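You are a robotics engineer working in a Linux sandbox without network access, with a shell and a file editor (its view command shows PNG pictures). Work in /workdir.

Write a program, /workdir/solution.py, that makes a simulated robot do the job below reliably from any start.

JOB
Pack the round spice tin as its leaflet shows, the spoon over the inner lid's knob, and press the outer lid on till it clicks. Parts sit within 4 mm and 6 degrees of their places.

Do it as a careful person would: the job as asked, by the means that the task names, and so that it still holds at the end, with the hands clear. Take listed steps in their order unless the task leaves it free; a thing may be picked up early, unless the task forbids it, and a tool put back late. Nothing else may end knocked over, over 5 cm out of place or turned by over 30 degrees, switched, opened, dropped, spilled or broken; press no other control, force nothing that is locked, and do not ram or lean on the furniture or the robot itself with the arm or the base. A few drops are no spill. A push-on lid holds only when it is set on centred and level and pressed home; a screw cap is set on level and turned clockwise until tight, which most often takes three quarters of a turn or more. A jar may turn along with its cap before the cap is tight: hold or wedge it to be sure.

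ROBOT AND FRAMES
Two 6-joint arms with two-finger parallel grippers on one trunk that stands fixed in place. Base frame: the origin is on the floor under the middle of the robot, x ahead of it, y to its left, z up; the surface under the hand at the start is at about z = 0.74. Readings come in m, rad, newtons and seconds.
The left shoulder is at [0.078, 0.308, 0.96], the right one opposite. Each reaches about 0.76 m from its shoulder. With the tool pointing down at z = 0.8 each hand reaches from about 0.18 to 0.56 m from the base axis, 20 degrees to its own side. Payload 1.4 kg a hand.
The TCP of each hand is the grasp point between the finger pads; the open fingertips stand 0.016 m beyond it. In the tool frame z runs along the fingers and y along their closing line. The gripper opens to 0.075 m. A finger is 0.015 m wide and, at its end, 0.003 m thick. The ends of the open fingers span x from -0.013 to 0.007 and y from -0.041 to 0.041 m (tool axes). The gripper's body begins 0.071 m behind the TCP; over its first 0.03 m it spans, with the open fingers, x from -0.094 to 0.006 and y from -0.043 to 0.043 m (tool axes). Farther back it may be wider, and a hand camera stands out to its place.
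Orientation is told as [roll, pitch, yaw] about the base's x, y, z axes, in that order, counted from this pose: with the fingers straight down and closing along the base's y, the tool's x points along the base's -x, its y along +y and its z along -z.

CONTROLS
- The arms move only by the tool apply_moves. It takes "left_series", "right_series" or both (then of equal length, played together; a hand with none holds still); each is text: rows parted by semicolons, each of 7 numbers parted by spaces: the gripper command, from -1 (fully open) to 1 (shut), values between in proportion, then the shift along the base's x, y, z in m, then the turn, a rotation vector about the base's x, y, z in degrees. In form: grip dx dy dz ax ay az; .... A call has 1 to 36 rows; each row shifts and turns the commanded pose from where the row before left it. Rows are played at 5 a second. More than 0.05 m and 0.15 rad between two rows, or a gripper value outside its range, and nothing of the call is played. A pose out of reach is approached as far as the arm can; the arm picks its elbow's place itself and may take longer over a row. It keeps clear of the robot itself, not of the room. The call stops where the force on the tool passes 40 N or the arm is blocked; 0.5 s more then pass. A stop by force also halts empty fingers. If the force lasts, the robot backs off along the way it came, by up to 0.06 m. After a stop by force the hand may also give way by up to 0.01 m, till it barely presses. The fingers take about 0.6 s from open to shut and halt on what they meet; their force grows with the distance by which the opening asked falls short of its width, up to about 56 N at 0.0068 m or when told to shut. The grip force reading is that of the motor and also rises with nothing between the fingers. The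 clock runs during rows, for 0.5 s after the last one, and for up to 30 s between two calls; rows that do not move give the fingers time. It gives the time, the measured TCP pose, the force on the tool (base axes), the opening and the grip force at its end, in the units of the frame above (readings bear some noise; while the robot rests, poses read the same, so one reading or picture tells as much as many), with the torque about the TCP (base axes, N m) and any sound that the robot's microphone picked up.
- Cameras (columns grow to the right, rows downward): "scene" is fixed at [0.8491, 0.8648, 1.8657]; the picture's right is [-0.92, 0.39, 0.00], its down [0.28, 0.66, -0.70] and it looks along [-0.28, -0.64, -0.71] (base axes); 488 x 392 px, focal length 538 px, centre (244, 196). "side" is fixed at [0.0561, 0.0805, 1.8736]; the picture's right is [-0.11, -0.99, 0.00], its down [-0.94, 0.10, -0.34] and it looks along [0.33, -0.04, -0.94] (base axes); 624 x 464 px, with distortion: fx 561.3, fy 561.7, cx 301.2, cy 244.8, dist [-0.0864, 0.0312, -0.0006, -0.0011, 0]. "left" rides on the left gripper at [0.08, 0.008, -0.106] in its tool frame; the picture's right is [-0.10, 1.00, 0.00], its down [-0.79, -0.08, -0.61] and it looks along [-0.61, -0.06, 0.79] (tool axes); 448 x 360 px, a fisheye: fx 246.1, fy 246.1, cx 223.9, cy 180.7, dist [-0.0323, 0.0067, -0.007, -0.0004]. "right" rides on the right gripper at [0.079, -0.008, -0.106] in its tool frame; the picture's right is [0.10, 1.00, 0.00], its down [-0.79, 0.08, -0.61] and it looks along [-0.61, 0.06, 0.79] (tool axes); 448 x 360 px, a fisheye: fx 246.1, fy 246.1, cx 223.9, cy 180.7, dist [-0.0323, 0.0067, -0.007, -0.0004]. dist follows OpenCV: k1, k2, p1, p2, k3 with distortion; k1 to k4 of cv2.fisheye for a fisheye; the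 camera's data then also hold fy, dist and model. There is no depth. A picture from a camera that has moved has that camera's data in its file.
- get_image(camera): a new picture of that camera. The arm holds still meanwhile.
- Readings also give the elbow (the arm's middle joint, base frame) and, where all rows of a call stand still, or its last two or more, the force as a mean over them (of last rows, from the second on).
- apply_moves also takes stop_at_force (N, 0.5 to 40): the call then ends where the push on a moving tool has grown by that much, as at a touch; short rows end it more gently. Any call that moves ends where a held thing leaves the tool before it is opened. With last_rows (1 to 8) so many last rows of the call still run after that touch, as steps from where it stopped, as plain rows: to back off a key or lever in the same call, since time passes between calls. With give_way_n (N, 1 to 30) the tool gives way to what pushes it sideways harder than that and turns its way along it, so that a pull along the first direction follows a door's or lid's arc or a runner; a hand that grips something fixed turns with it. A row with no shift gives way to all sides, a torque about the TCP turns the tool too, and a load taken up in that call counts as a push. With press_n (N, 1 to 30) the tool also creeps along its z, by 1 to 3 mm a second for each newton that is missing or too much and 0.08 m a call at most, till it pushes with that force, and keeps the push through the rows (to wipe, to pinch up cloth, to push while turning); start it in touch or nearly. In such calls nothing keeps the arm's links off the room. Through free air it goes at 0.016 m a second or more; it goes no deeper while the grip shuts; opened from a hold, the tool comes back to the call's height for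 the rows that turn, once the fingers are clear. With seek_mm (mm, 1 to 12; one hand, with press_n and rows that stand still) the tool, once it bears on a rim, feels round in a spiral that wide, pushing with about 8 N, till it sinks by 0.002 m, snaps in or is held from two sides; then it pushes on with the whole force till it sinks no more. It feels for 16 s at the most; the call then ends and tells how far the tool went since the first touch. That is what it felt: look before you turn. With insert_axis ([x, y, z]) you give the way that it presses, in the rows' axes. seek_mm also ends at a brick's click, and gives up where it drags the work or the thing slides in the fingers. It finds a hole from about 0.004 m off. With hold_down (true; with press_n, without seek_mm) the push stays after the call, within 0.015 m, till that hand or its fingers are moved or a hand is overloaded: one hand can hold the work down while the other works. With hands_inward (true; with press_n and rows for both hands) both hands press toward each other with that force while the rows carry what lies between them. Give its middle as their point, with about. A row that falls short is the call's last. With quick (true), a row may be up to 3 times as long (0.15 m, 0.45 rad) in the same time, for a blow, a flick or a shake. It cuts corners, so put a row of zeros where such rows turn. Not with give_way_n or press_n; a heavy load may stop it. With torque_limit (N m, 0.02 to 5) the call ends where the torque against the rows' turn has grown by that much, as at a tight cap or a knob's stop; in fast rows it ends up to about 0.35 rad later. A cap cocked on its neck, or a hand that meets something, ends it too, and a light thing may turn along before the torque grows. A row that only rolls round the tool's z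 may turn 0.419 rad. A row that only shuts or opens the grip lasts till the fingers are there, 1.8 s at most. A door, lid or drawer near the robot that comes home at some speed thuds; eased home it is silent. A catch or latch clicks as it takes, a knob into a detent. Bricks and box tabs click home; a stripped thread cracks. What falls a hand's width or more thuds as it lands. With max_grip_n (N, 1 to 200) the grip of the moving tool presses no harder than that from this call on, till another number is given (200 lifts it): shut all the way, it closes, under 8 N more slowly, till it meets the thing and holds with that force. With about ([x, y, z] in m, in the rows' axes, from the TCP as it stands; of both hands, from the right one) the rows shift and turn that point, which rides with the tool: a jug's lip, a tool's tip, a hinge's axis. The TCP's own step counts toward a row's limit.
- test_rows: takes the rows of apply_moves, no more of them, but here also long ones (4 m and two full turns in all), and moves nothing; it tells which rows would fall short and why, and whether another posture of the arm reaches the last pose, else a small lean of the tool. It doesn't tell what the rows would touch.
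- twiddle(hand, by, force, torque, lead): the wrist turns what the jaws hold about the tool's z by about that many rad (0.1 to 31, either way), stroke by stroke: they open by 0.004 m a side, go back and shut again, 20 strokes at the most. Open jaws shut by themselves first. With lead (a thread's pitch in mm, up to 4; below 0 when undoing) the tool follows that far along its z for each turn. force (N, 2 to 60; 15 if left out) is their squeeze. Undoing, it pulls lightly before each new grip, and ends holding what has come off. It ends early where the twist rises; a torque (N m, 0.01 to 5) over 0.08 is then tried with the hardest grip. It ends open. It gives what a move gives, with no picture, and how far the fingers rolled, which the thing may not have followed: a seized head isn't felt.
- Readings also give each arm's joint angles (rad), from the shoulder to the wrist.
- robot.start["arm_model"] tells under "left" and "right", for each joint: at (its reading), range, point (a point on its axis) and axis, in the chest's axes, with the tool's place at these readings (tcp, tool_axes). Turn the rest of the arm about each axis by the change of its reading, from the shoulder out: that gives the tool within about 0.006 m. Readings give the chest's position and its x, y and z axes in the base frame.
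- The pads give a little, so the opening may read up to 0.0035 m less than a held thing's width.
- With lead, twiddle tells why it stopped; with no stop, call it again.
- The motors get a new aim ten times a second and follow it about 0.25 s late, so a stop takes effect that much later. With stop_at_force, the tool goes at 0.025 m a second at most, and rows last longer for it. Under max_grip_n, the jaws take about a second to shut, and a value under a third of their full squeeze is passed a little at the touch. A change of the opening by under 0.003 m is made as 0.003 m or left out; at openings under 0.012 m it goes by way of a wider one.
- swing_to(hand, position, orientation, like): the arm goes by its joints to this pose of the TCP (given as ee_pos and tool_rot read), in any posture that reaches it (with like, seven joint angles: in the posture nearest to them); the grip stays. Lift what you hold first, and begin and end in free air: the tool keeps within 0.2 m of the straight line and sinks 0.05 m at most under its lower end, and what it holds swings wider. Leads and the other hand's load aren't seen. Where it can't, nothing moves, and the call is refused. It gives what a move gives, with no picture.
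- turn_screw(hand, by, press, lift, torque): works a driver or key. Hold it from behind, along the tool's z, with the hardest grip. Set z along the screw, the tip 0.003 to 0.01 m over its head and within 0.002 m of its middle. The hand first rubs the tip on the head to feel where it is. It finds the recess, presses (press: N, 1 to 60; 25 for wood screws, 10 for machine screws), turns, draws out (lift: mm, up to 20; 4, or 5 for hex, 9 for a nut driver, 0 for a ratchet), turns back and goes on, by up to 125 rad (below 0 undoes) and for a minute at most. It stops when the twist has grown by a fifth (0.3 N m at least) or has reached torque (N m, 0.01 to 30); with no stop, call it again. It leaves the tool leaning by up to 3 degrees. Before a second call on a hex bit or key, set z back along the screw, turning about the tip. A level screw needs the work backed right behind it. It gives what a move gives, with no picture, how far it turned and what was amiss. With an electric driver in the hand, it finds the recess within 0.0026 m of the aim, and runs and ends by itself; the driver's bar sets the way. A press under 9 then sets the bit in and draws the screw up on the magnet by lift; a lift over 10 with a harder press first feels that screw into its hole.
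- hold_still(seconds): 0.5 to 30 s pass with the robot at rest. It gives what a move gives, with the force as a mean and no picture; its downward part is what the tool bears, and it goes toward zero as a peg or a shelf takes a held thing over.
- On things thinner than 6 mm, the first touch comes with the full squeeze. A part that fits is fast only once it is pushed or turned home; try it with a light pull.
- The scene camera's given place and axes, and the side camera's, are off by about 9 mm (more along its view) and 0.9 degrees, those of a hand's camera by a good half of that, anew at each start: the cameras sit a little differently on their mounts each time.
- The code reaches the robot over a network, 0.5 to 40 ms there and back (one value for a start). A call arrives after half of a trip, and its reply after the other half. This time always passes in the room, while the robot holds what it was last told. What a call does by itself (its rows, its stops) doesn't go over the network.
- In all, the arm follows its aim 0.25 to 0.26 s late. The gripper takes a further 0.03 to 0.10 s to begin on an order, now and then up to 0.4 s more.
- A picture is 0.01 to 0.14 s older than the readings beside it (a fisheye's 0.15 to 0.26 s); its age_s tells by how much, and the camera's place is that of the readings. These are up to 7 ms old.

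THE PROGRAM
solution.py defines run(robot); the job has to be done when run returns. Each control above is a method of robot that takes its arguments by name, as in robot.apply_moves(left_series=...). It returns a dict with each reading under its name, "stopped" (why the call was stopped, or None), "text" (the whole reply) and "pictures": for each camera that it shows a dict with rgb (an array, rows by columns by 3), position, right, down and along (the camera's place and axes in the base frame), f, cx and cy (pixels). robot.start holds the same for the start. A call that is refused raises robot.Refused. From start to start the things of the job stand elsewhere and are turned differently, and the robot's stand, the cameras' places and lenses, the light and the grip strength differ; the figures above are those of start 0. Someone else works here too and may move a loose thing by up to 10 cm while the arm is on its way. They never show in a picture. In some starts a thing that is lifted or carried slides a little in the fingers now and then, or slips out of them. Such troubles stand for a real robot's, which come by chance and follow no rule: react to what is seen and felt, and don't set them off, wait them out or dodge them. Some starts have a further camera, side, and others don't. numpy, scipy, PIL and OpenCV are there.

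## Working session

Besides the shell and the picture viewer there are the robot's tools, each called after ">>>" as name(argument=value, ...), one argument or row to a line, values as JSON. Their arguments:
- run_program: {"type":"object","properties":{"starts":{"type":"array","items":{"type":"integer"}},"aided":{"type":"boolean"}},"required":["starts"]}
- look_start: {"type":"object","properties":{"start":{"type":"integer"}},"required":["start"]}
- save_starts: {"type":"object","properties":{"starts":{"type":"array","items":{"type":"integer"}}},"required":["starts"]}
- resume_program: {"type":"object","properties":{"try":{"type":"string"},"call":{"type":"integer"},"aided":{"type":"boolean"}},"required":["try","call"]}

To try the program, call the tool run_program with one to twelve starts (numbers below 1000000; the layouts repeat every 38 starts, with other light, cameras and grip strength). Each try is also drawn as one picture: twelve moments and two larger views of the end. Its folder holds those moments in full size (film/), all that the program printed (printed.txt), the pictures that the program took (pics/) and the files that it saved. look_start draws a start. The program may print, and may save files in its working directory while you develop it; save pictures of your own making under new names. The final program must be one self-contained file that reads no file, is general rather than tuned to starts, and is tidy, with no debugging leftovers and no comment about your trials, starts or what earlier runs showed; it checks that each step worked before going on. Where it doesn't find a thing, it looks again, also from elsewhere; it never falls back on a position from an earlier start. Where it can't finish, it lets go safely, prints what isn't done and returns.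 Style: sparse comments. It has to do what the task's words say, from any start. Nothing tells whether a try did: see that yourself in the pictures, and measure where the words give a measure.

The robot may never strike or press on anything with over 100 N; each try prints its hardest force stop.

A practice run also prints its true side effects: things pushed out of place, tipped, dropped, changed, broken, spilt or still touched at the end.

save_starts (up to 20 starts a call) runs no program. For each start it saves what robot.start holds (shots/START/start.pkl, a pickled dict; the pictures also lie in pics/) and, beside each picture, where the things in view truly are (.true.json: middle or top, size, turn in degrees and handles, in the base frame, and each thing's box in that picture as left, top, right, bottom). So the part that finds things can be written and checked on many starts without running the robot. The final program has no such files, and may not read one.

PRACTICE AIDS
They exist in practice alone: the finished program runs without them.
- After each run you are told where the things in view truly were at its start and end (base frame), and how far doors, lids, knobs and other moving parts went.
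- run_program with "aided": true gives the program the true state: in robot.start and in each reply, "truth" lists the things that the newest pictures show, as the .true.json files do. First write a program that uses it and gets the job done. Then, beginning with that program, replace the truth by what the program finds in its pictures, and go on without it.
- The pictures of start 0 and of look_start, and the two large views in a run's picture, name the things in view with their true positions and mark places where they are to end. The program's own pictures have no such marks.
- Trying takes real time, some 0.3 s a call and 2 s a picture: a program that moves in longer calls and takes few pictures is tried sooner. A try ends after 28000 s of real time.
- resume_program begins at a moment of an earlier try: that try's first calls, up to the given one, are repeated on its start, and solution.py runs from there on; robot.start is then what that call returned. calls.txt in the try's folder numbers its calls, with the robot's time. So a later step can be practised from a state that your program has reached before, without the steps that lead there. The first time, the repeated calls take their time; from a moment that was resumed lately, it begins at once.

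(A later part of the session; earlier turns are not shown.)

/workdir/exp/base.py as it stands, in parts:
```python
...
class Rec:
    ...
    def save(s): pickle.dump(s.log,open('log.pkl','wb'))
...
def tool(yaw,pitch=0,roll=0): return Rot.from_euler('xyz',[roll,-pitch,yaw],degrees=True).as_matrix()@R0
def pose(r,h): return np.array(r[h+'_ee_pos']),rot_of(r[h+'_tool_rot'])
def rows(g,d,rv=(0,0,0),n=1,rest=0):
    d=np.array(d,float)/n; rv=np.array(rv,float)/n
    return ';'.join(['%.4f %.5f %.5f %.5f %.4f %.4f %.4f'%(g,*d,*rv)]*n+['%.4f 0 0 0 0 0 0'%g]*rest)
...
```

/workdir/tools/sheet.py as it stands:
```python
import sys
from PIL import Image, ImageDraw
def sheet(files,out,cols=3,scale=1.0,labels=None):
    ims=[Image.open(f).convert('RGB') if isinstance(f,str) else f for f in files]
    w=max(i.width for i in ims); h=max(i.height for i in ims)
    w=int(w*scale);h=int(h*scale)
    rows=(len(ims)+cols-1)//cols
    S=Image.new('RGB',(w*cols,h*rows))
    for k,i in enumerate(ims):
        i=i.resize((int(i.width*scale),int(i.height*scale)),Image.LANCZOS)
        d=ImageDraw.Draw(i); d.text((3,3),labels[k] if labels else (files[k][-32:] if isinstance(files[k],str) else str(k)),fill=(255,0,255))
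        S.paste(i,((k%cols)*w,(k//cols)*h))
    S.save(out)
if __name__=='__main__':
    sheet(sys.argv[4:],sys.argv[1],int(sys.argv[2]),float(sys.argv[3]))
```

View /workdir/view/a.png

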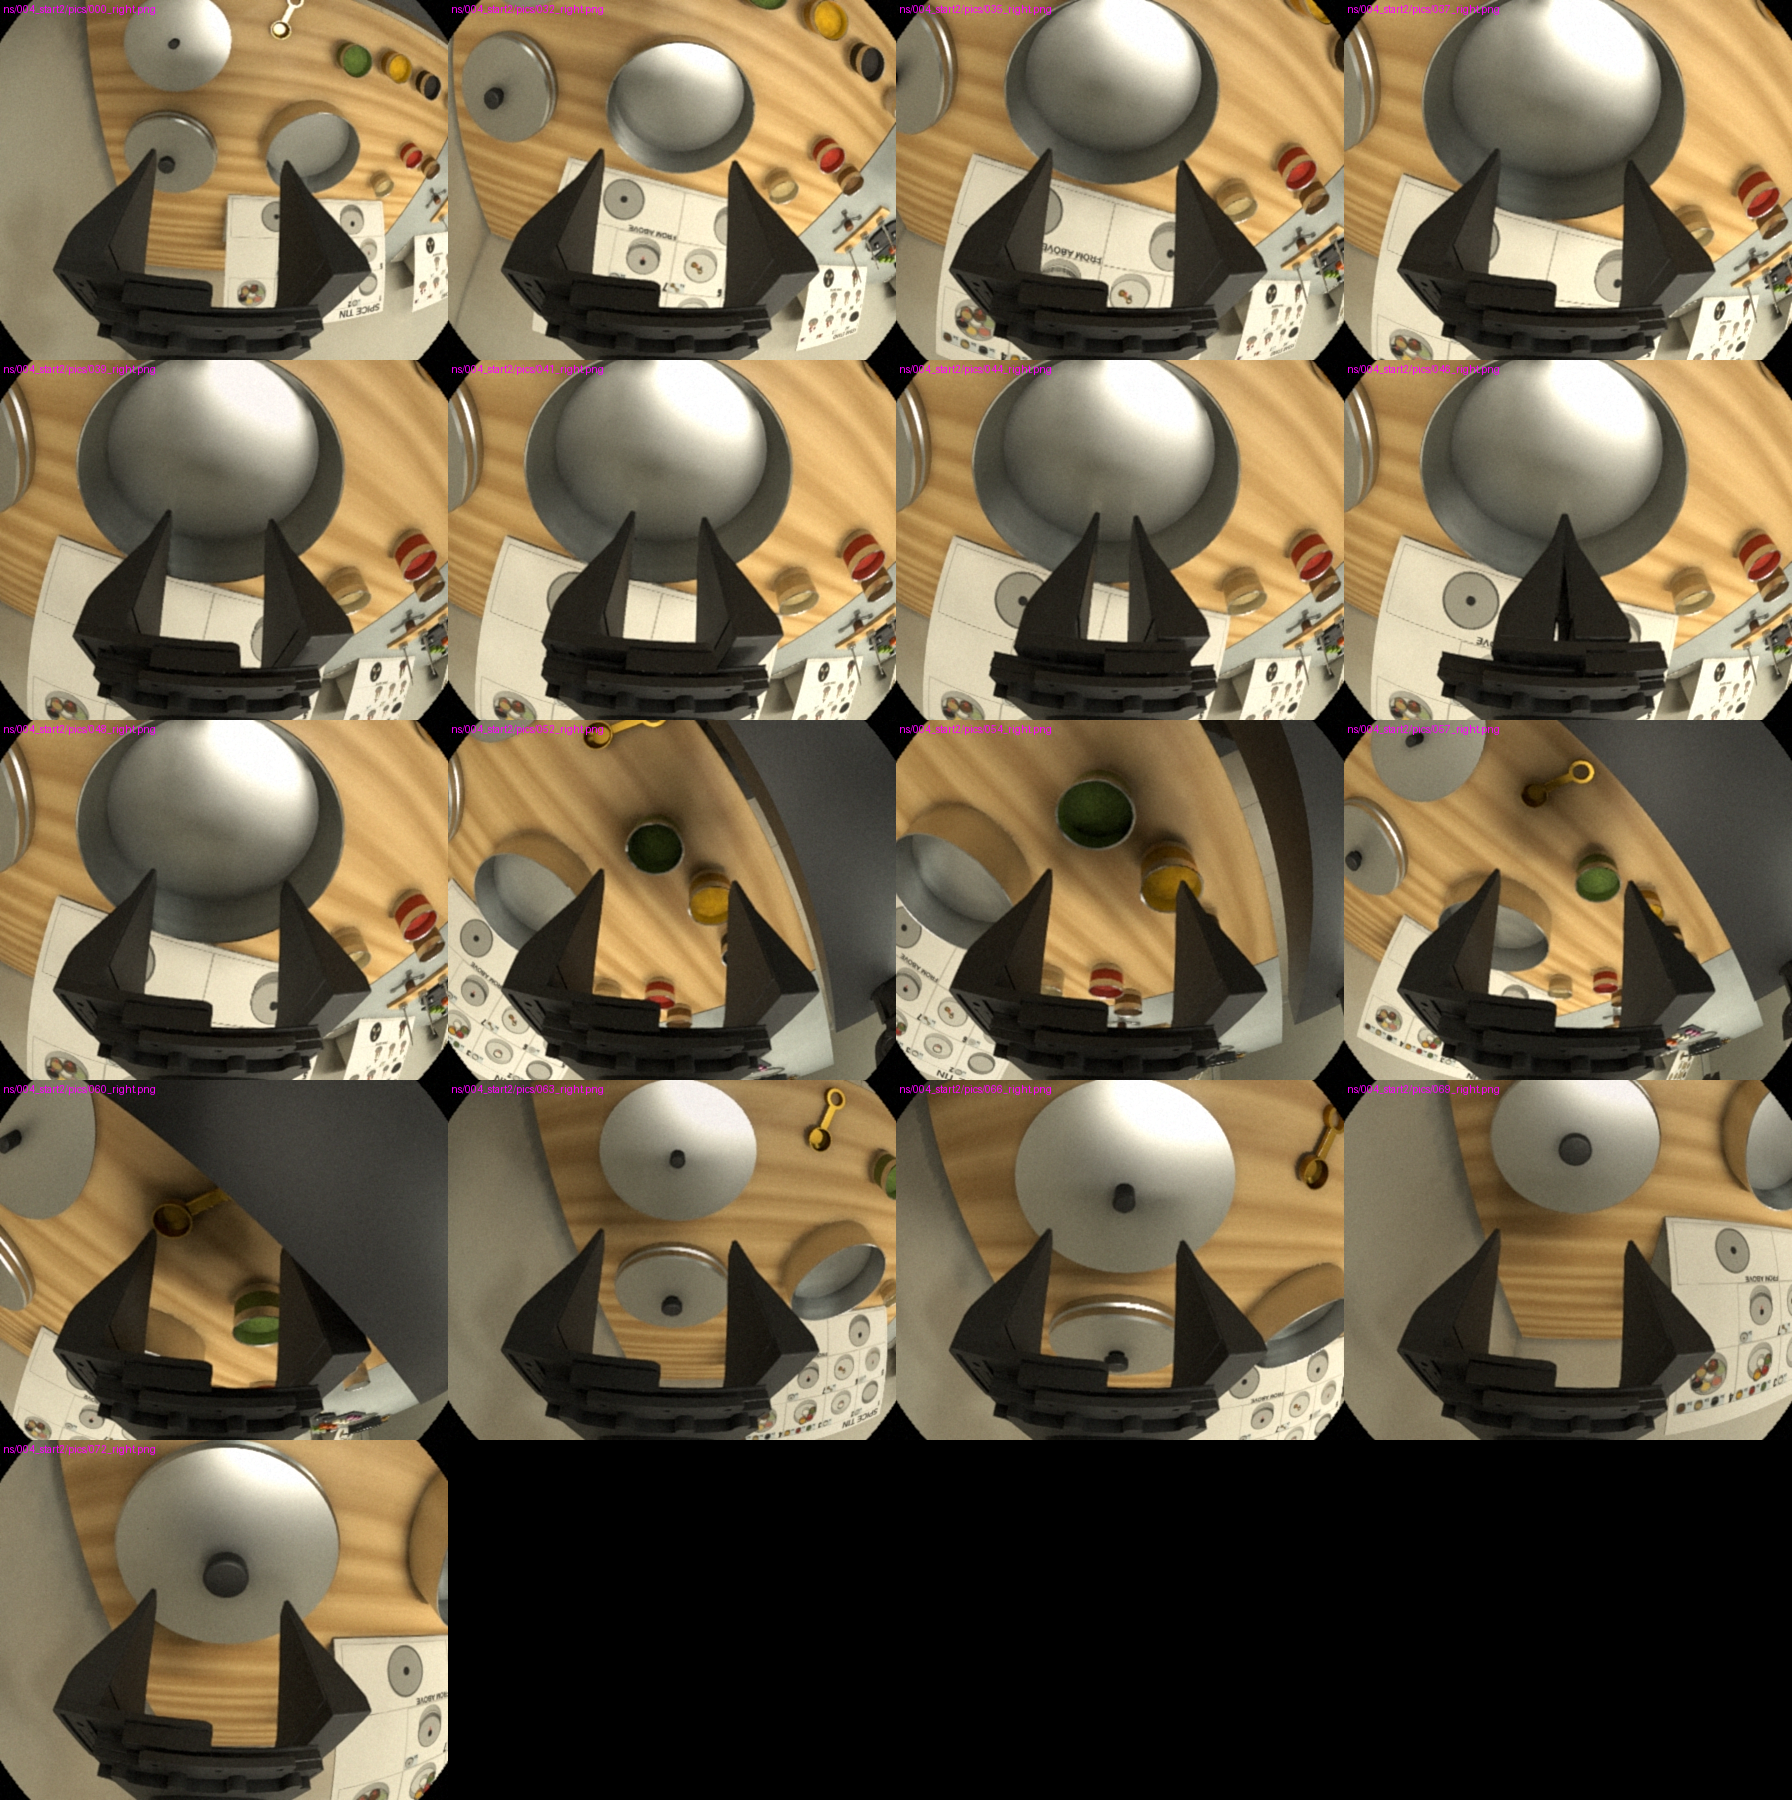

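```bash
cd /workdir; python3 - <<'E'
from PIL import Image
import sys; sys.path.insert(0,'tools')
from sheet import sheet
d='runs/004_start2/pics/'
def c(n,x,y,w=120): return Image.open(d+n+'_right.png').crop((x-w//2,y-w//2,x+w//2,y+w//2)).resize((480,480),Image.BICUBIC)
sheet([c('054',200,90),c('054',270,155),c('039',400,200),c('057',215,65),c('060',190,130),c('063',380,45),c('066',228,115),c('072',226,130),c('066',220,250,140),c('060',255,235),c('046',220,200,140),c('037',150,180)],'view/a.png',4,1)
E
python3 - <<'E'
import pickle
L=pickle.load(open('/workdir/runs/004_start2/log.pkl','rb'))
print([t for t in L[-2][2]['truth'] if 'leaflet' in t['name']], [t for t in L[-1][2]['truth'] if 'leaflet' in t['name']])
print(L[-3][2]['truth'])
print(L[-4][2].keys())
print(L[-4][2]['text'])
E
```

```text
[{'name': 'spice tin leaflet', 'centre': [0.698, -0.006, 0.873], 'size': [0.42, 0.193, 0.265], 'yaw': -90.0, 'tilt': 0, 'foot_top_z': [0.74, 1.005]}] [{'name': 'spice tin leaflet', 'centre': [0.698, -0.006, 0.873], 'size': [0.42, 0.193, 0.265], 'yaw': -90.0, 'tilt': 0, 'foot_top_z': [0.74, 1.005]}]
[{'name': 'round spice tin', 'centre': [0.449, -0.074, 0.768], 'size': [0.18, 0.18, 0.056], 'yaw': -63.0, 'tilt': 0, 'foot_top_z': [0.74, 0.796]}, {'name': 'salt cup', 'centre': [0.272, 0.272, 0.761], 'size': [0.056, 0.056, 0.042], 'yaw': -86.0, 'tilt': 0, 'foot_top_z': [0.74, 0.782]}, {'name': 'turmeric cup', 'centre': [0.253, 0.048, 0.761], 'size': [0.056, 0.056, 0.042], 'yaw': -178.0, 'tilt': 0, 'foot_top_z': [0.74, 0.782]}, {'name': 'chilli cup', 'centre': [0.431, 0.188, 0.761], 'size': [0.056, 0.056, 0.042], 'yaw': -123.0, 'tilt': 0, 'foot_top_z': [0.74, 0.782]}, {'name': 'fenugreek cup', 'centre': [0.265, -0.042, 0.761], 'size': [0.056, 0.056, 0.042], 'yaw': 130.0, 'tilt': 0, 'foot_top_z':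 [0.74, 0.782]}, {'name': 'cumin cup', 'centre': [0.457, 0.29, 0.761], 'size': [0.056, 0.056, 0.042], 'yaw': -13.0, 'tilt': 0, 'foot_top_z': [0.74, 0.782]}, {'name': 'coriander cup', 'centre': [0.525, 0.145, 0.761], 'size': [0.056, 0.056, 0.042], 'yaw': -30.0, 'tilt': 0, 'foot_top_z': [0.74, 0.782]}, {'name': 'pepper cup', 'centre': [0.261, 0.146, 0.761], 'size': [0.056, 0.056, 0.042], 'yaw': 145.0, 'tilt': 0, 'foot_top_z': [0.74, 0.782]}, {'name': 'flat inner lid', 'centre': [0.281, -0.323, 0.751], 'size': [0.172, 0.172, 0.022], 'yaw': -86.0, 'tilt': 0, 'foot_top_z': [0.74, 0.762]}, {'name': 'brass spice spoon', 'centre': [0.221, -0.158, 0.747], 'size': [0.083, 0.03, 0.014], 'yaw': -17.0, 'tilt': 0, 'foot_top_z': [0.74, 0.754]}, {'name': 'deep outer lid', 'centre': [0.496, -0.339, 0.765], 'size': [0.188, 0.188, 0.05], 'yaw': 97.0, 'tilt': 0, 'foot_top_z': [0.74, 0.79]}, {'name': 'upright skewer', 'centre': [0.525, 0.565, 0.82], 'size': [0.028, 0.027, 0.132], 'yaw': -90.0, 'tilt': 0, 'foot_top_z': [0.754, 0.886]}, {'name': 'three-armed handle', 'centre': [0.587, 0.44, 0.756], 'size': [0.097, 0.086, 0.032], 'yaw': -90.0, 'tilt': 0, 'foot_top_z': [0.74, 0.772]}, {'name': 'spice tin leaflet', 'centre': [0.698, -0.006, 0.873], 'size': [0.42, 0.193, 0.265], 'yaw': -90.0, 'tilt': 0, 'foot_top_z': [0.74, 1.005]}, {'name': 'upright skewer', 'centre': [0.595, 0.565, 0.82], 'size': [0.028, 0.027, 0.132], 'yaw': -90.0, 'tilt': 0, 'foot_top_z': [0.754, 0.886]}, {'name': 'skewer peg board', 'centre': [0.595, 0.565, 0.751], 'size': [0.07, 0.21, 0.023], 'yaw': -90.0, 'tilt': 0, 'foot_top_z': [0.74, 0.763]}]
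dict_keys(['stopped', 'text', 'time_s', 'left_ee_pos', 'left_tool_rot', 'left_wrist_force', 'left_ft_torque', 'left_grip_width', 'left_gripper_force', 'left_joint angles', 'left_elbow', 'right_ee_pos', 'right_tool_rot', 'right_wrist_force', 'right_ft_torque', 'right_grip_width', 'right_gripper_force', 'right_joint angles', 'right_elbow', "right joints allow a turn about the tool's z of", 'chest position', 'chest axes', 'truth', 'pictures', 'wall'])
time_s: 51.7
left_ee_pos: [0.2964, 0.4102, 1.0111]
left_tool_rot: [0.004, 0.002, 0.004]
left_wrist_force: [1.5, 0.0, 0.1]
left_ft_torque: [-0.01, 0.03, 0.0]
left_grip_width: 0.0752
left_gripper_force: 0.0
left_joint angles: [-0.372, 0.119, 0.0, 1.578, 1.447, 1.576, -0.368]
left_elbow: [0.1079, 0.3191, 1.222]
right_ee_pos: [0.4931, -0.3387, 0.8334]
right_tool_rot: [0.0, 0.01, -0.086]
right_wrist_force: [-3.3, -0.2, -1.1]
right_ft_torque: [0.01, -0.01, 0.02]
right_grip_width: 0.0748
right_gripper_force: 0.1
right_joint angles: [-0.089, 0.939, 0.0, 1.042, 1.171, 1.571, -0.003]
right_elbow: [0.2919, -0.321, 1.1159]
right joints allow a turn about the tool's z of: [2.094, -2.094]
chest position: [-0.0002, -0.0002, 0.9598]
chest axes: [[1.0, 0.0, 0.0], [0.0, 1.0, 0.0], [0.0, 0.0, 1.0]]
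```

View /workdir/view/a.png

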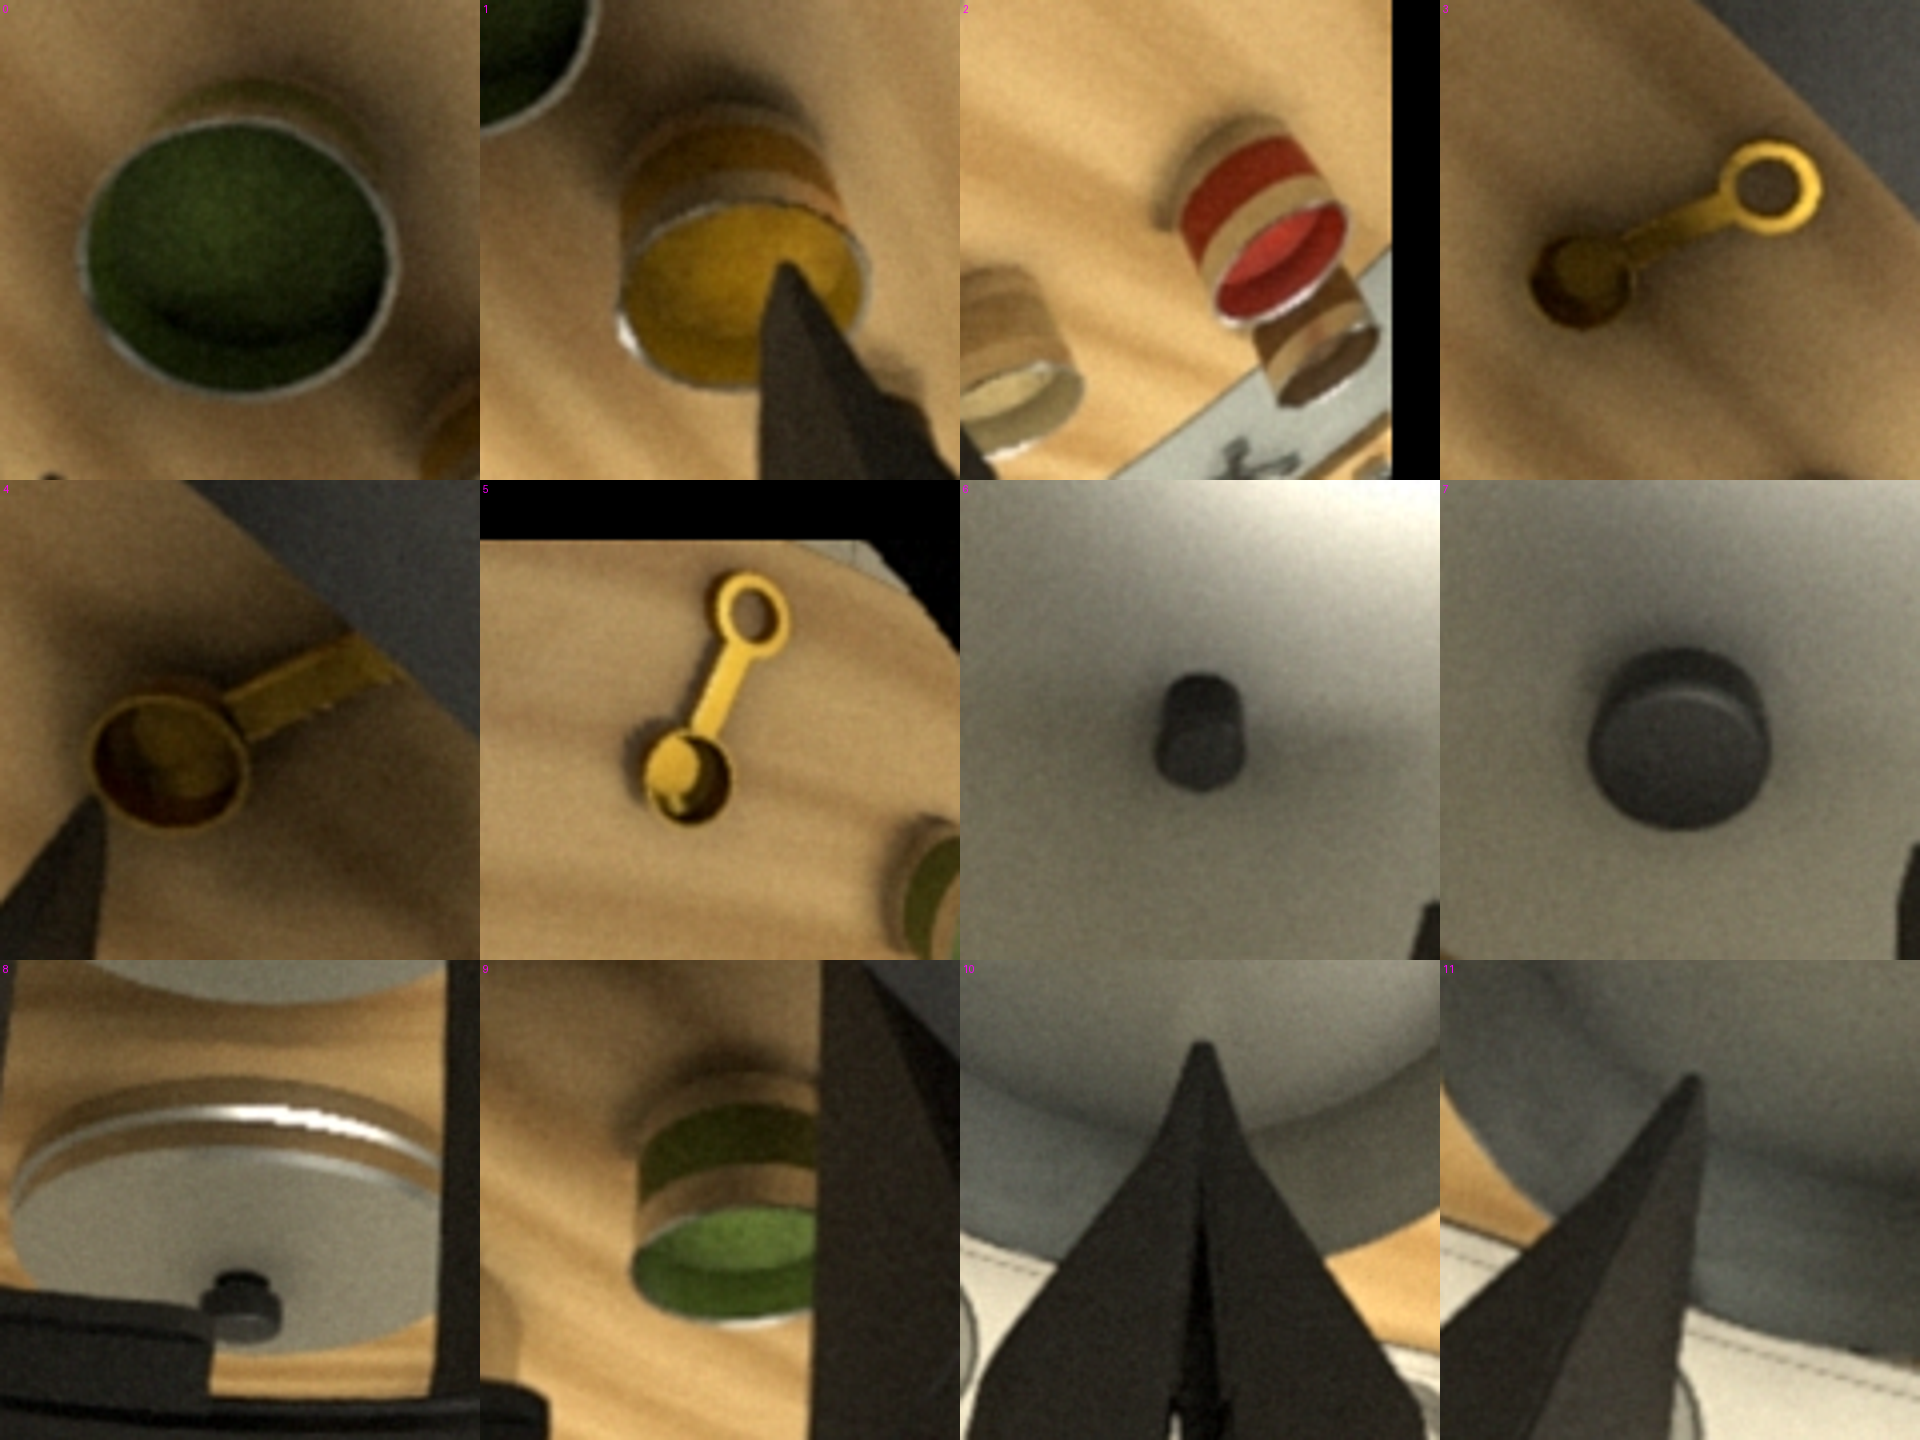

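```bash
cd /workdir; python3 - <<'E'
import pickle,numpy as np,cv2
np.set_printoptions(precision=4,suppress=True,linewidth=200)
from scipy.spatial.transform import Rotation as Rot
R0=np.diag([-1.,1,-1])
acc={'left':[],'right':[]}
for s in range(38):
    st=pickle.load(open(f'shots/{s}/start.pkl','rb'))
    for h in ('left','right'):
        p=st['pictures'][h]; R=Rot.from_euler('xyz',st[h+'_tool_rot']).as_matrix()@R0
        acc[h].append(p['rgb'])
        if s<7: print(s,h,R.T@(p['position']-st[h+'_ee_pos']),R.T@p['along'],R.T@p['right'],p['f'],p['cx'],p['cy'],p['dist'],p['rgb'].shape,st[h+'_grip_width'])
    p=st['pictures']['scene']
    print('   scene',s,p['position'],p['along'],p['f'],p['rgb'].shape,p.get('model'),'|',st['pictures']['side']['position'],st['pictures']['side']['rgb'].shape, np.array(st['left_ee_pos']),np.array(st['right_ee_pos'])) if s<14 else 0
def fk_info(m):
    P=np.array(m['point']);A=np.array(m['axis']);q=np.array(m['at'])
    T=np.eye(4); out=[]
    for i in range(7):
        if i==2: continue
        a=T[:3,:3]@A[i]; pt=T[:3,:3]@P[i]+T[:3,3]; out.append((pt,a))
        Rm=Rot.from_rotvec(-q[i]*a/np.linalg.norm(a)).as_matrix(); M=np.eye(4); M[:3,:3]=Rm; M[:3,3]=pt-Rm@pt; T=M@T
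    return out,T[:3,:3]@np.array(m['tcp'])+T[:3,3],T[:3,:3]@np.array(m['tool_axes']).T
for s in (0,1):
  for h in ('left','right'):
    o,t,R=fk_info(pickle.load(open(f'shots/{s}/start.pkl','rb'))['arm_model'][h])
    print(h,[ (a.round(4).tolist(),b.round(3).tolist()) for a,b in o],t,R.round(3).tolist())
out=[]
for h in acc:
    A=np.array([a for a in acc[h] if a.shape==acc[h][0].shape]); print(A.shape)
    out.append(np.mean([cv2.cvtColor(a,cv2.COLOR_RGB2GRAY)<60 for a in A],0)*255)
cv2.imwrite('view/a.png',cv2.resize(np.hstack(out).astype(np.uint8),None,fx=2,fy=2))
E
```

```text
0 left [ 0.0803  0.0083 -0.1068] [-0.6096 -0.0589  0.7905] [-0.0959  0.9954  0.0002] 246.1 223.9 180.7 [-0.0323  0.0067 -0.007  -0.0004] (360, 448, 3) 0.0749
0 right [ 0.0797 -0.0085 -0.1079] [-0.6085  0.0607  0.7913] [ 0.0985  0.9952 -0.0007] 246.1 223.9 180.7 [-0.0323  0.0067 -0.007  -0.0004] (360, 448, 3) 0.0749
   scene 0 [0.8491 0.8648 1.8657] [-0.2762 -0.6429 -0.7145] 538.5 (392, 488, 3) None | [0.0561 0.0805 1.8736] (464, 624, 3) [0.2861 0.4249 0.961 ] [ 0.296  -0.1529  1.0215]
1 left [ 0.0793  0.0086 -0.1069] [-0.6084 -0.0597  0.7914] [-0.0982  0.9952 -0.0004] 246.1 223.9 180.7 [-0.0323  0.0067 -0.007  -0.0004] (360, 448, 3) 0.075
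1 right [ 0.0799 -0.0081 -0.1074] [-0.6075  0.0587  0.7921] [0.0968 0.9953 0.0004] 246.1 223.9 180.7 [-0.0323  0.0067 -0.007  -0.0004] (360, 448, 3) 0.075
   scene 1 [0.1164 0.4644 1.716 ] [ 0.2321 -0.4692 -0.8521] 439.4 (392, 488, 3) None | [-0.1098 -0.1337  2.1793] (464, 624, 3) [0.3049 0.3831 0.9598] [ 0.2745 -0.2822  0.9621]
2 left [ 0.079   0.0072 -0.1069] [-0.6116 -0.0599  0.789 ] [-0.0978  0.9952 -0.0002] 246.1 223.9 180.7 [-0.0323  0.0067 -0.007  -0.0004] (360, 448, 3) 0.0752
2 right [ 0.0793 -0.007  -0.107 ] [-0.6107  0.061   0.7895] [ 0.0983  0.9951 -0.0008] 246.1 223.9 180.7 [-0.0323  0.0067 -0.007  -0.0004] (360, 448, 3) 0.0752
   scene 2 [ 0.8665 -0.3103  1.6646] [-0.4855  0.2422 -0.84  ] 407.6 (392, 488, 3) None | [0.123  0.3033 1.8292] (464, 624, 3) [0.2963 0.4103 1.011 ] [ 0.2992 -0.25    1.0315]
3 left [ 0.0795  0.0072 -0.1067] [-0.6098 -0.0589  0.7903] [-0.0966  0.9953 -0.0003] 246.1 223.9 180.7 [-0.0323  0.0067 -0.007  -0.0004] (360, 448, 3) 0.075
3 right [ 0.0791 -0.0075 -0.1072] [-0.6095  0.0616  0.7904] [ 0.099   0.9951 -0.0012] 246.1 223.9 180.7 [-0.0323  0.0067 -0.007  -0.0004] (360, 448, 3) 0.075
   scene 3 [0.8718 0.4105 1.5982] [-0.4334 -0.4514 -0.78  ] 421.3 (392, 488, 3) None | [-0.0959  1.0526  2.1214] (464, 624, 3) [0.3226 0.0825 0.9654] [ 0.3229 -0.2271  0.989 ]
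4 left [ 0.08    0.0079 -0.1068] [-0.6096 -0.0603  0.7904] [-0.0996  0.995  -0.001 ] 246.1 223.9 180.7 [-0.0323  0.0067 -0.007  -0.0004] (360, 448, 3) 0.075
4 right [ 0.0794 -0.0084 -0.107 ] [-0.6091  0.0585  0.791 ] [ 0.0955  0.9954 -0.    ] 246.1 223.9 180.7 [-0.0323  0.0067 -0.007  -0.0004] (360, 448, 3) 0.075
   scene 4 [0.8641 0.6009 1.5308] [-0.4474 -0.6205 -0.6441] 520.8 (392, 488, 3) None | [0.162  0.0649 1.8955] (464, 624, 3) [0.2785 0.436  0.9614] [ 0.3624 -0.2538  0.965 ]
5 left [ 0.079   0.0085 -0.1067] [-0.6102 -0.0626  0.7899] [-0.0981  0.9951  0.003 ] 246.1 223.9 180.7 [-0.0323  0.0067 -0.007  -0.0004] (360, 448, 3) 0.0749
5 right [ 0.0798 -0.0074 -0.1076] [-0.6095  0.0586  0.7905] [0.0967 0.9954 0.0008] 246.1 223.9 180.7 [-0.0323  0.0067 -0.007  -0.0004] (360, 448, 3) 0.0749
   scene 5 [0.6854 0.9547 1.5601] [-0.2161 -0.8183 -0.5326] 538.5 (392, 488, 3) None | [ 0.0779 -0.225   1.8833] (464, 624, 3) [0.275  0.0167 0.9644] [ 0.2883 -0.2686  0.9848]
6 left [ 0.0791  0.0084 -0.1068] [-0.609  -0.0601  0.7909] [-0.0962  0.9953  0.0016] 246.1 223.9 180.7 [-0.0323  0.0067 -0.007  -0.0004] (360, 448, 3) 0.075
6 right [ 0.0801 -0.0078 -0.1074] [-0.6081  0.0598  0.7917] [0.0994 0.9951 0.0013] 246.1 223.9 180.7 [-0.0323  0.0067 -0.007  -0.0004] (360, 448, 3) 0.075
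   scene 6 [-0.3371  0.3902  2.0328] [ 0.4673 -0.4019 -0.7875] 538.5 (392, 488, 3) None | [ 0.513  -0.1362  1.9788] (464, 624, 3) [0.3037 0.3863 0.9615] [ 0.3464 -0.263   0.9631]
   scene 7 [0.8364 0.6872 1.4891] [-0.3628 -0.6949 -0.6209] 491.5 (392, 488, 3) None | [ 0.187  -0.119   1.9006] (464, 624, 3) [0.2879 0.4232 0.9606] [ 0.343  -0.2516  0.9857]
   scene 8 [0.9729 0.5752 1.4958] [-0.538  -0.5357 -0.6508] 393.9 (392, 488, 3) None | [ 0.1742 -0.1973  1.8795] (464, 624, 3) [0.2813 0.439  0.962 ] [ 0.3479 -0.1854  0.9644]
   scene 9 [0.7474 0.7914 1.423 ] [-0.2961 -0.7611 -0.5771] 496.0 (392, 488, 3) None | [0.0719 0.0881 1.8746] (464, 624, 3) [0.2775 0.4385 0.9837] [ 0.3    -0.1438  1.0228]
   scene 10 [0.8185 0.6334 1.5747] [-0.3155 -0.6441 -0.6968] 457.9 (392, 488, 3) None | [-0.3782  1.0753  2.0571] (464, 624, 3) [0.2925 0.4121 0.9611] [ 0.3062 -0.2476  0.99  ]
   scene 11 [0.7892 0.4844 1.6003] [-0.3539 -0.5225 -0.7757] 499.3 (392, 488, 3) None | [0.1161 0.1923 1.8431] (464, 624, 3) [0.2964 0.403  0.9596] [ 0.3089 -0.2444  0.9626]
   scene 12 [0.6158 0.6419 1.516 ] [-0.2395 -0.6508 -0.7205] 510.8 (392, 488, 3) None | [0.2004 0.1419 1.8459] (464, 624, 3) [0.2724 0.043  0.9859] [ 0.3489 -0.1849  0.9646]
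   scene 13 [0.7856 0.4746 1.6883] [-0.3293 -0.4784 -0.814 ] 394.1 (392, 488, 3) None | [0.091  0.0046 2.2022] (464, 624, 3) [0.2709 0.4544 0.9621] [ 0.3026 -0.1411  1.0129]
left [([0.06, 0.3, -0.0409], [0.0, 0.0, -1.0]), ([0.08, 0.3, 0.0], [0.0, 1.0, 0.0]), ([0.08, 0.3, 0.264], [0.0, 1.0, -0.0]), ([0.02, 0.2999, 0.509], [0.0, 1.0, -0.0]), ([-0.0195, 0.3, 0.583], [-1.0, 0.0, -0.0]), ([0.02, 0.2647, 0.583], [0.0, 1.0, 0.0])] [0.064  0.1337 0.583 ] [[1.0, -0.0, -0.0], [-0.0, -0.0, -1.0], [0.0, 1.0, -0.0]]
right [([0.06, -0.3, -0.0409], [0.0, 0.0, 1.0]), ([0.08, -0.3, 0.0], [0.0, 1.0, 0.0]), ([0.0799, -0.3, 0.264], [0.0, 1.0, -0.0]), ([0.0198, -0.3, 0.509], [0.0, 1.0, -0.0]), ([-0.0197, -0.3, 0.583], [1.0, 0.0, 0.0]), ([0.0198, -0.2648, 0.583], [0.0, 1.0, -0.0])] [ 0.0638 -0.1338  0.5831] [[1.0, 0.0, 0.0], [0.0, -0.0, 1.0], [0.0, -1.0, -0.0]]
left [([0.06, 0.3, -0.0409], [0.0, 0.0, -1.0]), ([0.08, 0.3, -0.0], [-0.0, 1.0, 0.0]), ([0.08, 0.2999, 0.264], [-0.0, 1.0, -0.0]), ([0.02, 0.3, 0.5089], [-0.0, 1.0, 0.0]), ([-0.0195, 0.3, 0.5829], [-1.0, -0.0, -0.0]), ([0.02, 0.2647, 0.5829], [-0.0, 1.0, -0.0])] [0.064  0.1338 0.5829] [[1.0, -0.0, 0.0], [0.0, 0.0, -1.0], [-0.0, 1.0, 0.0]]
right [([0.06, -0.3, -0.0409], [0.0, 0.0, 1.0]), ([0.08, -0.2999, 0.0], [0.0, 1.0, 0.0]), ([0.08, -0.2999, 0.264], [0.0, 1.0, -0.0]), ([0.02, -0.3, 0.5091], [0.0, 1.0, -0.0]), ([-0.0195, -0.3, 0.583], [1.0, -0.0, 0.0]), ([0.02, -0.2647, 0.5829], [0.0, 1.0, 0.0])] [ 0.064  -0.1337  0.583 ] [[1.0, 0.0, 0.0], [-0.0, 0.0, 1.0], [0.0, -1.0, 0.0]]
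(38, 360, 448, 3)
(38, 360, 448, 3)
```

View /workdir/view/a.png

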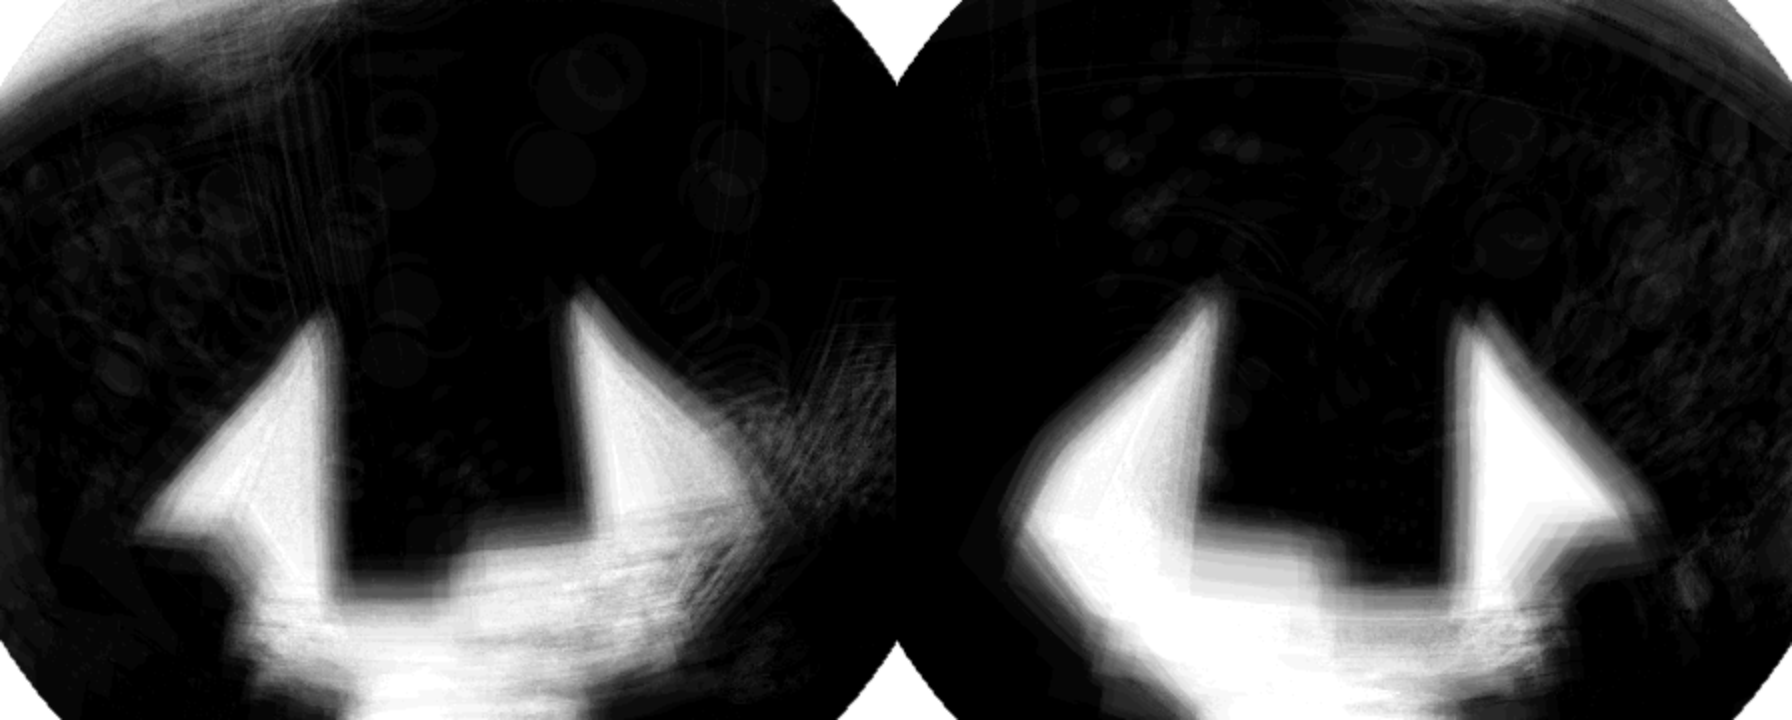

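```bash
cd /workdir; cat > exp/kin.py <<'E'
def rx(a): c,s=np.cos(a),np.sin(a); return np.array([[1,0,0],[0,c,-s],[0,s,c]])
def ry(a): c,s=np.cos(a),np.sin(a); return np.array([[c,0,s],[0,1,0],[-s,0,c]])
def rz(a): c,s=np.cos(a),np.sin(a); return np.array([[c,-s,0],[s,c,0],[0,0,1]])
SG={'right':1.,'left':-1.}
LO=np.array([-2.583,-1.5359,0.0349,-1.5359,0.0349,-2.0595]); HI=np.array([3.019,2.0595,3.0543,1.5359,3.1067,2.0595])
def fk(h,q):
    s=SG[h]; R=rz(s*q[0]); p=np.array([.06,-.3*s,.96])+R@[.02,0,0]
    R=R@ry(q[1]); p=p+R@[0,0,.264]; R=R@ry(q[2]); p=p+R@[-.06,0,.245]; R=R@ry(q[3]); p=p+R@[0,0,.074]
    R=R@rx(s*(q[4]-np.pi/2))@rz(s*q[5]); return p+R@[.044,0,.1662],R
def ik(h,p,R):
    s=SG[h]; W=p-R@[.044,0,.1662]-[.06,-.3*s,.96]; a=np.arctan2(W[1],W[0]); M=rz(-a)@R
    z=M[:,2]; phi=np.arctan2(z[0],z[2])%(2*np.pi); t=-np.arcsin(z[1]); N=rx(-t)@ry(-phi)@M; r=np.arctan2(N[1,0],N[0,0])
    u=np.hypot(W[0],W[1])-.02-.074*np.sin(phi); v=W[2]-.074*np.cos(phi); L=np.hypot(.06,.245); b=np.arctan2(.06,.245)
    c=(u*u+v*v-.264**2-L*L)/(2*.264*L)
    if abs(c)>1: return None
    e=np.arccos(c); q2=np.arctan2(u,v)-np.arctan2(L*np.sin(e),.264+L*np.cos(e)); q3=e+b
    return np.array([s*a,q2,q3,phi-q2-q3,np.pi/2+s*t,s*r])
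def joints(r,h): return np.delete(np.array(r[h+'_joint angles']),2)
def rpy(R): return Rot.from_matrix(R@R0.T).as_euler('xyz').tolist()
E
cat exp/base.py exp/kin.py > tools/kin.py; python3 - <<'E'
import sys; sys.path.insert(0,'tools')
from kin import *
np.set_printoptions(precision=4,suppress=True,linewidth=200)
L=pickle.load(open('runs/004_start2/log.pkl','rb'))
for n,k,r in L[::9]:
    if 'left_ee_pos' not in r: continue
    for h in SG:
        p,R=pose(r,h); q=joints(r,h); p1,R1=fk(h,q); print(h,(p1-p)*1000,Rot.from_matrix(R1@R.T).as_rotvec(),ik(h,p,R)-q)
E
cat exp/base.py exp/kin.py > solution.py; cat >> solution.py <<'E'
def run(robot):
    rb=Rec(robot); rng=np.random.default_rng(0); cmd={}
    def swing(h,p,R):
        q=ik(h,np.array(p),R); print('swing',q)
        r=rb.swing_to(hand=h,position=list(p),orientation=rpy(R),like=np.insert(q,2,0).tolist()); cmd[h]=(np.array(p),R); rb.log[-1][1]['qc']=q; print(r['text'][-200:])
    def to(h,p,R,n=1,rest=0,g=-1,tag=''):
        p0,Rc=cmd[h]; rv=Rot.from_matrix(R@Rc.T).as_rotvec()
        n=int(max(n,np.ceil(np.linalg.norm(p-p0)/.03),np.ceil(np.linalg.norm(rv)/0.12)))
        r=rb.apply_moves(**{h+'_series':rows(g,p-p0,np.degrees(rv),n,rest)}); cmd[h]=(p,R); rb.log[-1][1].update(qc=ik(h,p,R),tag=tag,h=h); return r
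    try:
        h='right'
        swing(h,[.44,-.10,.87],tool(25)); q=ik(h,*cmd[h])
        for j in range(6):
            st=0.003 if j<3 else 0.008
            for d in [1]*6+[-1]*12+[1]*6:
                q[j]+=d*st; to(h,*fk(h,q),tag='j%d'%j)
        c=np.array([.42,-.12,.87])
        for i in range(60):
            s=[.03,.01,.003][i%3]
            p=cmd[h][0]+rng.uniform(-s,s,3) if i%3 else c+rng.uniform(-s,s,3)
            to(h,p,cmd[h][1],n=1+i%2*2,rest=i//30*2,tag='rnd')
        swing(h,[.38,-.05,.86],tool(0))
        swing('left',[.36,.10,.90],tool(-70,30))
        for yaw in (0,45,90,-30):
            to(h,np.array([.38,-.05,.86]),tool(yaw),rest=1); rb.get_image(camera='left')
        to(h,np.array([.38,-.05,.86]),tool(90),g=1,rest=3); rb.get_image(camera='left')
        to(h,np.array([.38,-.05,.86]),tool(20),g=1,rest=3); rb.get_image(camera='left')
        for g in (0,-1):
            to('left',*cmd['left'],g=g,rest=4); rb.get_image(camera='left')
    finally: rb.save()
E
```

```text
right [-0.006  0.255  0.112] [ 0.0016 -0.0005 -0.0001] [-0.      0.0004  0.0001  0.0002  0.0015 -0.0001]
left [-0.08    0.3431 -0.198 ] [-0.      0.0001  0.001 ] [ 0.0013 -0.0003 -0.0005  0.0007 -0.      0.0003]
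right [ 0.1285 -0.1841  0.1944] [ 0.0008 -0.0002  0.    ] [ 0.0007  0.0003  0.0003 -0.0001  0.0006  0.0007]
left [ 0.0408 -0.0296 -0.198 ] [-0.      0.0001  0.    ] [-0.0002 -0.0001 -0.0007  0.0007 -0.     -0.0002]
right [0.0224 0.202  0.0468] [0.0016 0.0012 0.    ] [ 0.0004 -0.0012  0.0021 -0.0012  0.002   0.0004]
left [ 0.0408 -0.0296 -0.198 ] [-0.      0.0001  0.    ] [-0.0002 -0.0001 -0.0007  0.0007 -0.     -0.0002]
right [-0.0292  0.3671  0.0915] [ 0.0016 -0.0014  0.002 ] [-0.0007  0.0016 -0.0021  0.0024  0.0008  0.0013]
left [ 0.0408 -0.0296 -0.198 ] [-0.      0.0001  0.    ] [-0.0002 -0.0001 -0.0007  0.0007 -0.     -0.0002]
right [ 0.032  -0.4194 -0.0607] [-0.0009 -0.0013 -0.    ] [ 0.0003  0.002  -0.004   0.0026 -0.0014  0.0003]
left [ 0.0408 -0.0296 -0.198 ] [-0.      0.0001  0.    ] [-0.0002 -0.0001 -0.0007  0.0007 -0.     -0.0002]
right [-0.2037 -0.2583 -0.2375] [-0.0004  0.0001  0.002 ] [-0.0003  0.0006 -0.002   0.0009 -0.0002  0.0017]
left [ 0.0408 -0.0296 -0.298 ] [-0.      0.0021  0.    ] [-0.0006 -0.0018  0.0004 -0.0006 -0.0008 -0.0006]
right [0.0265 0.0744 0.3389] [ 0.0017 -0.0007  0.002 ] [ 0.      0.0018 -0.     -0.0001  0.0008  0.002 ]
left [ 0.0408 -0.0296 -0.298 ] [-0.      0.0021  0.    ] [-0.0006 -0.0018  0.0004 -0.0006 -0.0008 -0.0006]
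```

>>> run_program(
  starts=[2],
)

```text
start 2: the program ran to its end; ended at 197 s after 223 calls; force stops 0; side effects: none; picture: runs/005_start2/film.png
truly, at the start (base frame, m): round spice tin middle [0.449, -0.074, 0.768], turned -63.0 degrees; salt cup middle [0.272, 0.272, 0.761], turned -86.0 degrees; turmeric cup middle [0.253, 0.048, 0.761], turned -178.0 degrees; chilli cup middle [0.431, 0.188, 0.761], turned -123.0 degrees; fenugreek cup middle [0.265, -0.042, 0.761], turned 130.0 degrees; cumin cup middle [0.457, 0.29, 0.761], turned -13.0 degrees; coriander cup middle [0.525, 0.145, 0.761], turned -30.0 degrees; pepper cup middle [0.261, 0.146, 0.761], turned 145.0 degrees; flat inner lid middle [0.281, -0.323, 0.751], turned -86.0 degrees; brass spice spoon middle [0.221, -0.158, 0.747], turned -17.0 degrees; deep outer lid middle [0.496, -0.339, 0.765], turned 97.0 degrees; upright skewer middle [0.525, 0.565, 0.82], turned -90.0 degrees; three-armed handle middle [0.587, 0.44, 0.756], turned -90.0 degrees; upright skewer middle [0.595, 0.565, 0.82], turned -90.0 degrees; skewer peg board middle [0.595, 0.565, 0.751], turned -90.0 degrees
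truly, at the end (base frame, m): round spice tin middle [0.449, -0.074, 0.768], turned -63.0 degrees; salt cup middle [0.272, 0.272, 0.761], turned -86.0 degrees; turmeric cup middle [0.253, 0.048, 0.761], turned -178.0 degrees; chilli cup middle [0.431, 0.188, 0.761], turned -123.0 degrees; fenugreek cup middle [0.265, -0.042, 0.761], turned 130.0 degrees; cumin cup middle [0.457, 0.29, 0.761], turned -13.0 degrees; coriander cup middle [0.525, 0.145, 0.761], turned -30.0 degrees; pepper cup middle [0.261, 0.146, 0.761], turned 145.0 degrees; flat inner lid middle [0.281, -0.323, 0.751], turned -86.0 degrees; brass spice spoon middle [0.221, -0.158, 0.747], turned -17.0 degrees; deep outer lid middle [0.496, -0.339, 0.765], turned 97.0 degrees; spice tin leaflet middle [0.698, -0.006, 0.873], turned -90.0 degrees; three-armed handle middle [0.587, 0.44, 0.756], turned -90.0 degrees
swing [0.4800045  0.87078435 1.01906229 1.25174601 1.57079633 0.04367219]
: [0.48, 0.859, 0.0, 1.016, 1.276, 1.566, 0.049]
right_elbow: [0.255, -0.1989, 1.1329]
chest position: [-0.0002, -0.0002, 0.9598]
chest axes: [[1.0, 0.0001, 0.0], [-0.0001, 1.0, 0.0], [0.0, 0.0, 1.0]]
swing [0.60182082 0.728758   1.30911396 1.1037207  1.57079633 0.60182082]
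t angles: [0.6, 0.747, 0.0, 1.318, 1.105, 1.566, 0.595]
right_elbow: [0.224, -0.1872, 1.1541]
chest position: [-0.0002, -0.0002, 0.9598]
chest axes: [[1.0, 0.0, 0.0], [0.0, 1.0, 0.0], [0.0, 0.0, 1.0]]
swing [ 0.50602795  0.14896756  2.0154182   0.56631898  1.23653247 -0.64542033]
angles: [0.602, 0.747, 0.0, 1.319, 1.107, 1.566, 0.595]
right_elbow: [0.224, -0.1872, 1.1541]
chest position: [-0.0002, -0.0003, 0.9598]
chest axes: [[1.0, 0.0, 0.0], [0.0, 1.0, 0.0], [0.0, 0.0, 1.0]]
```

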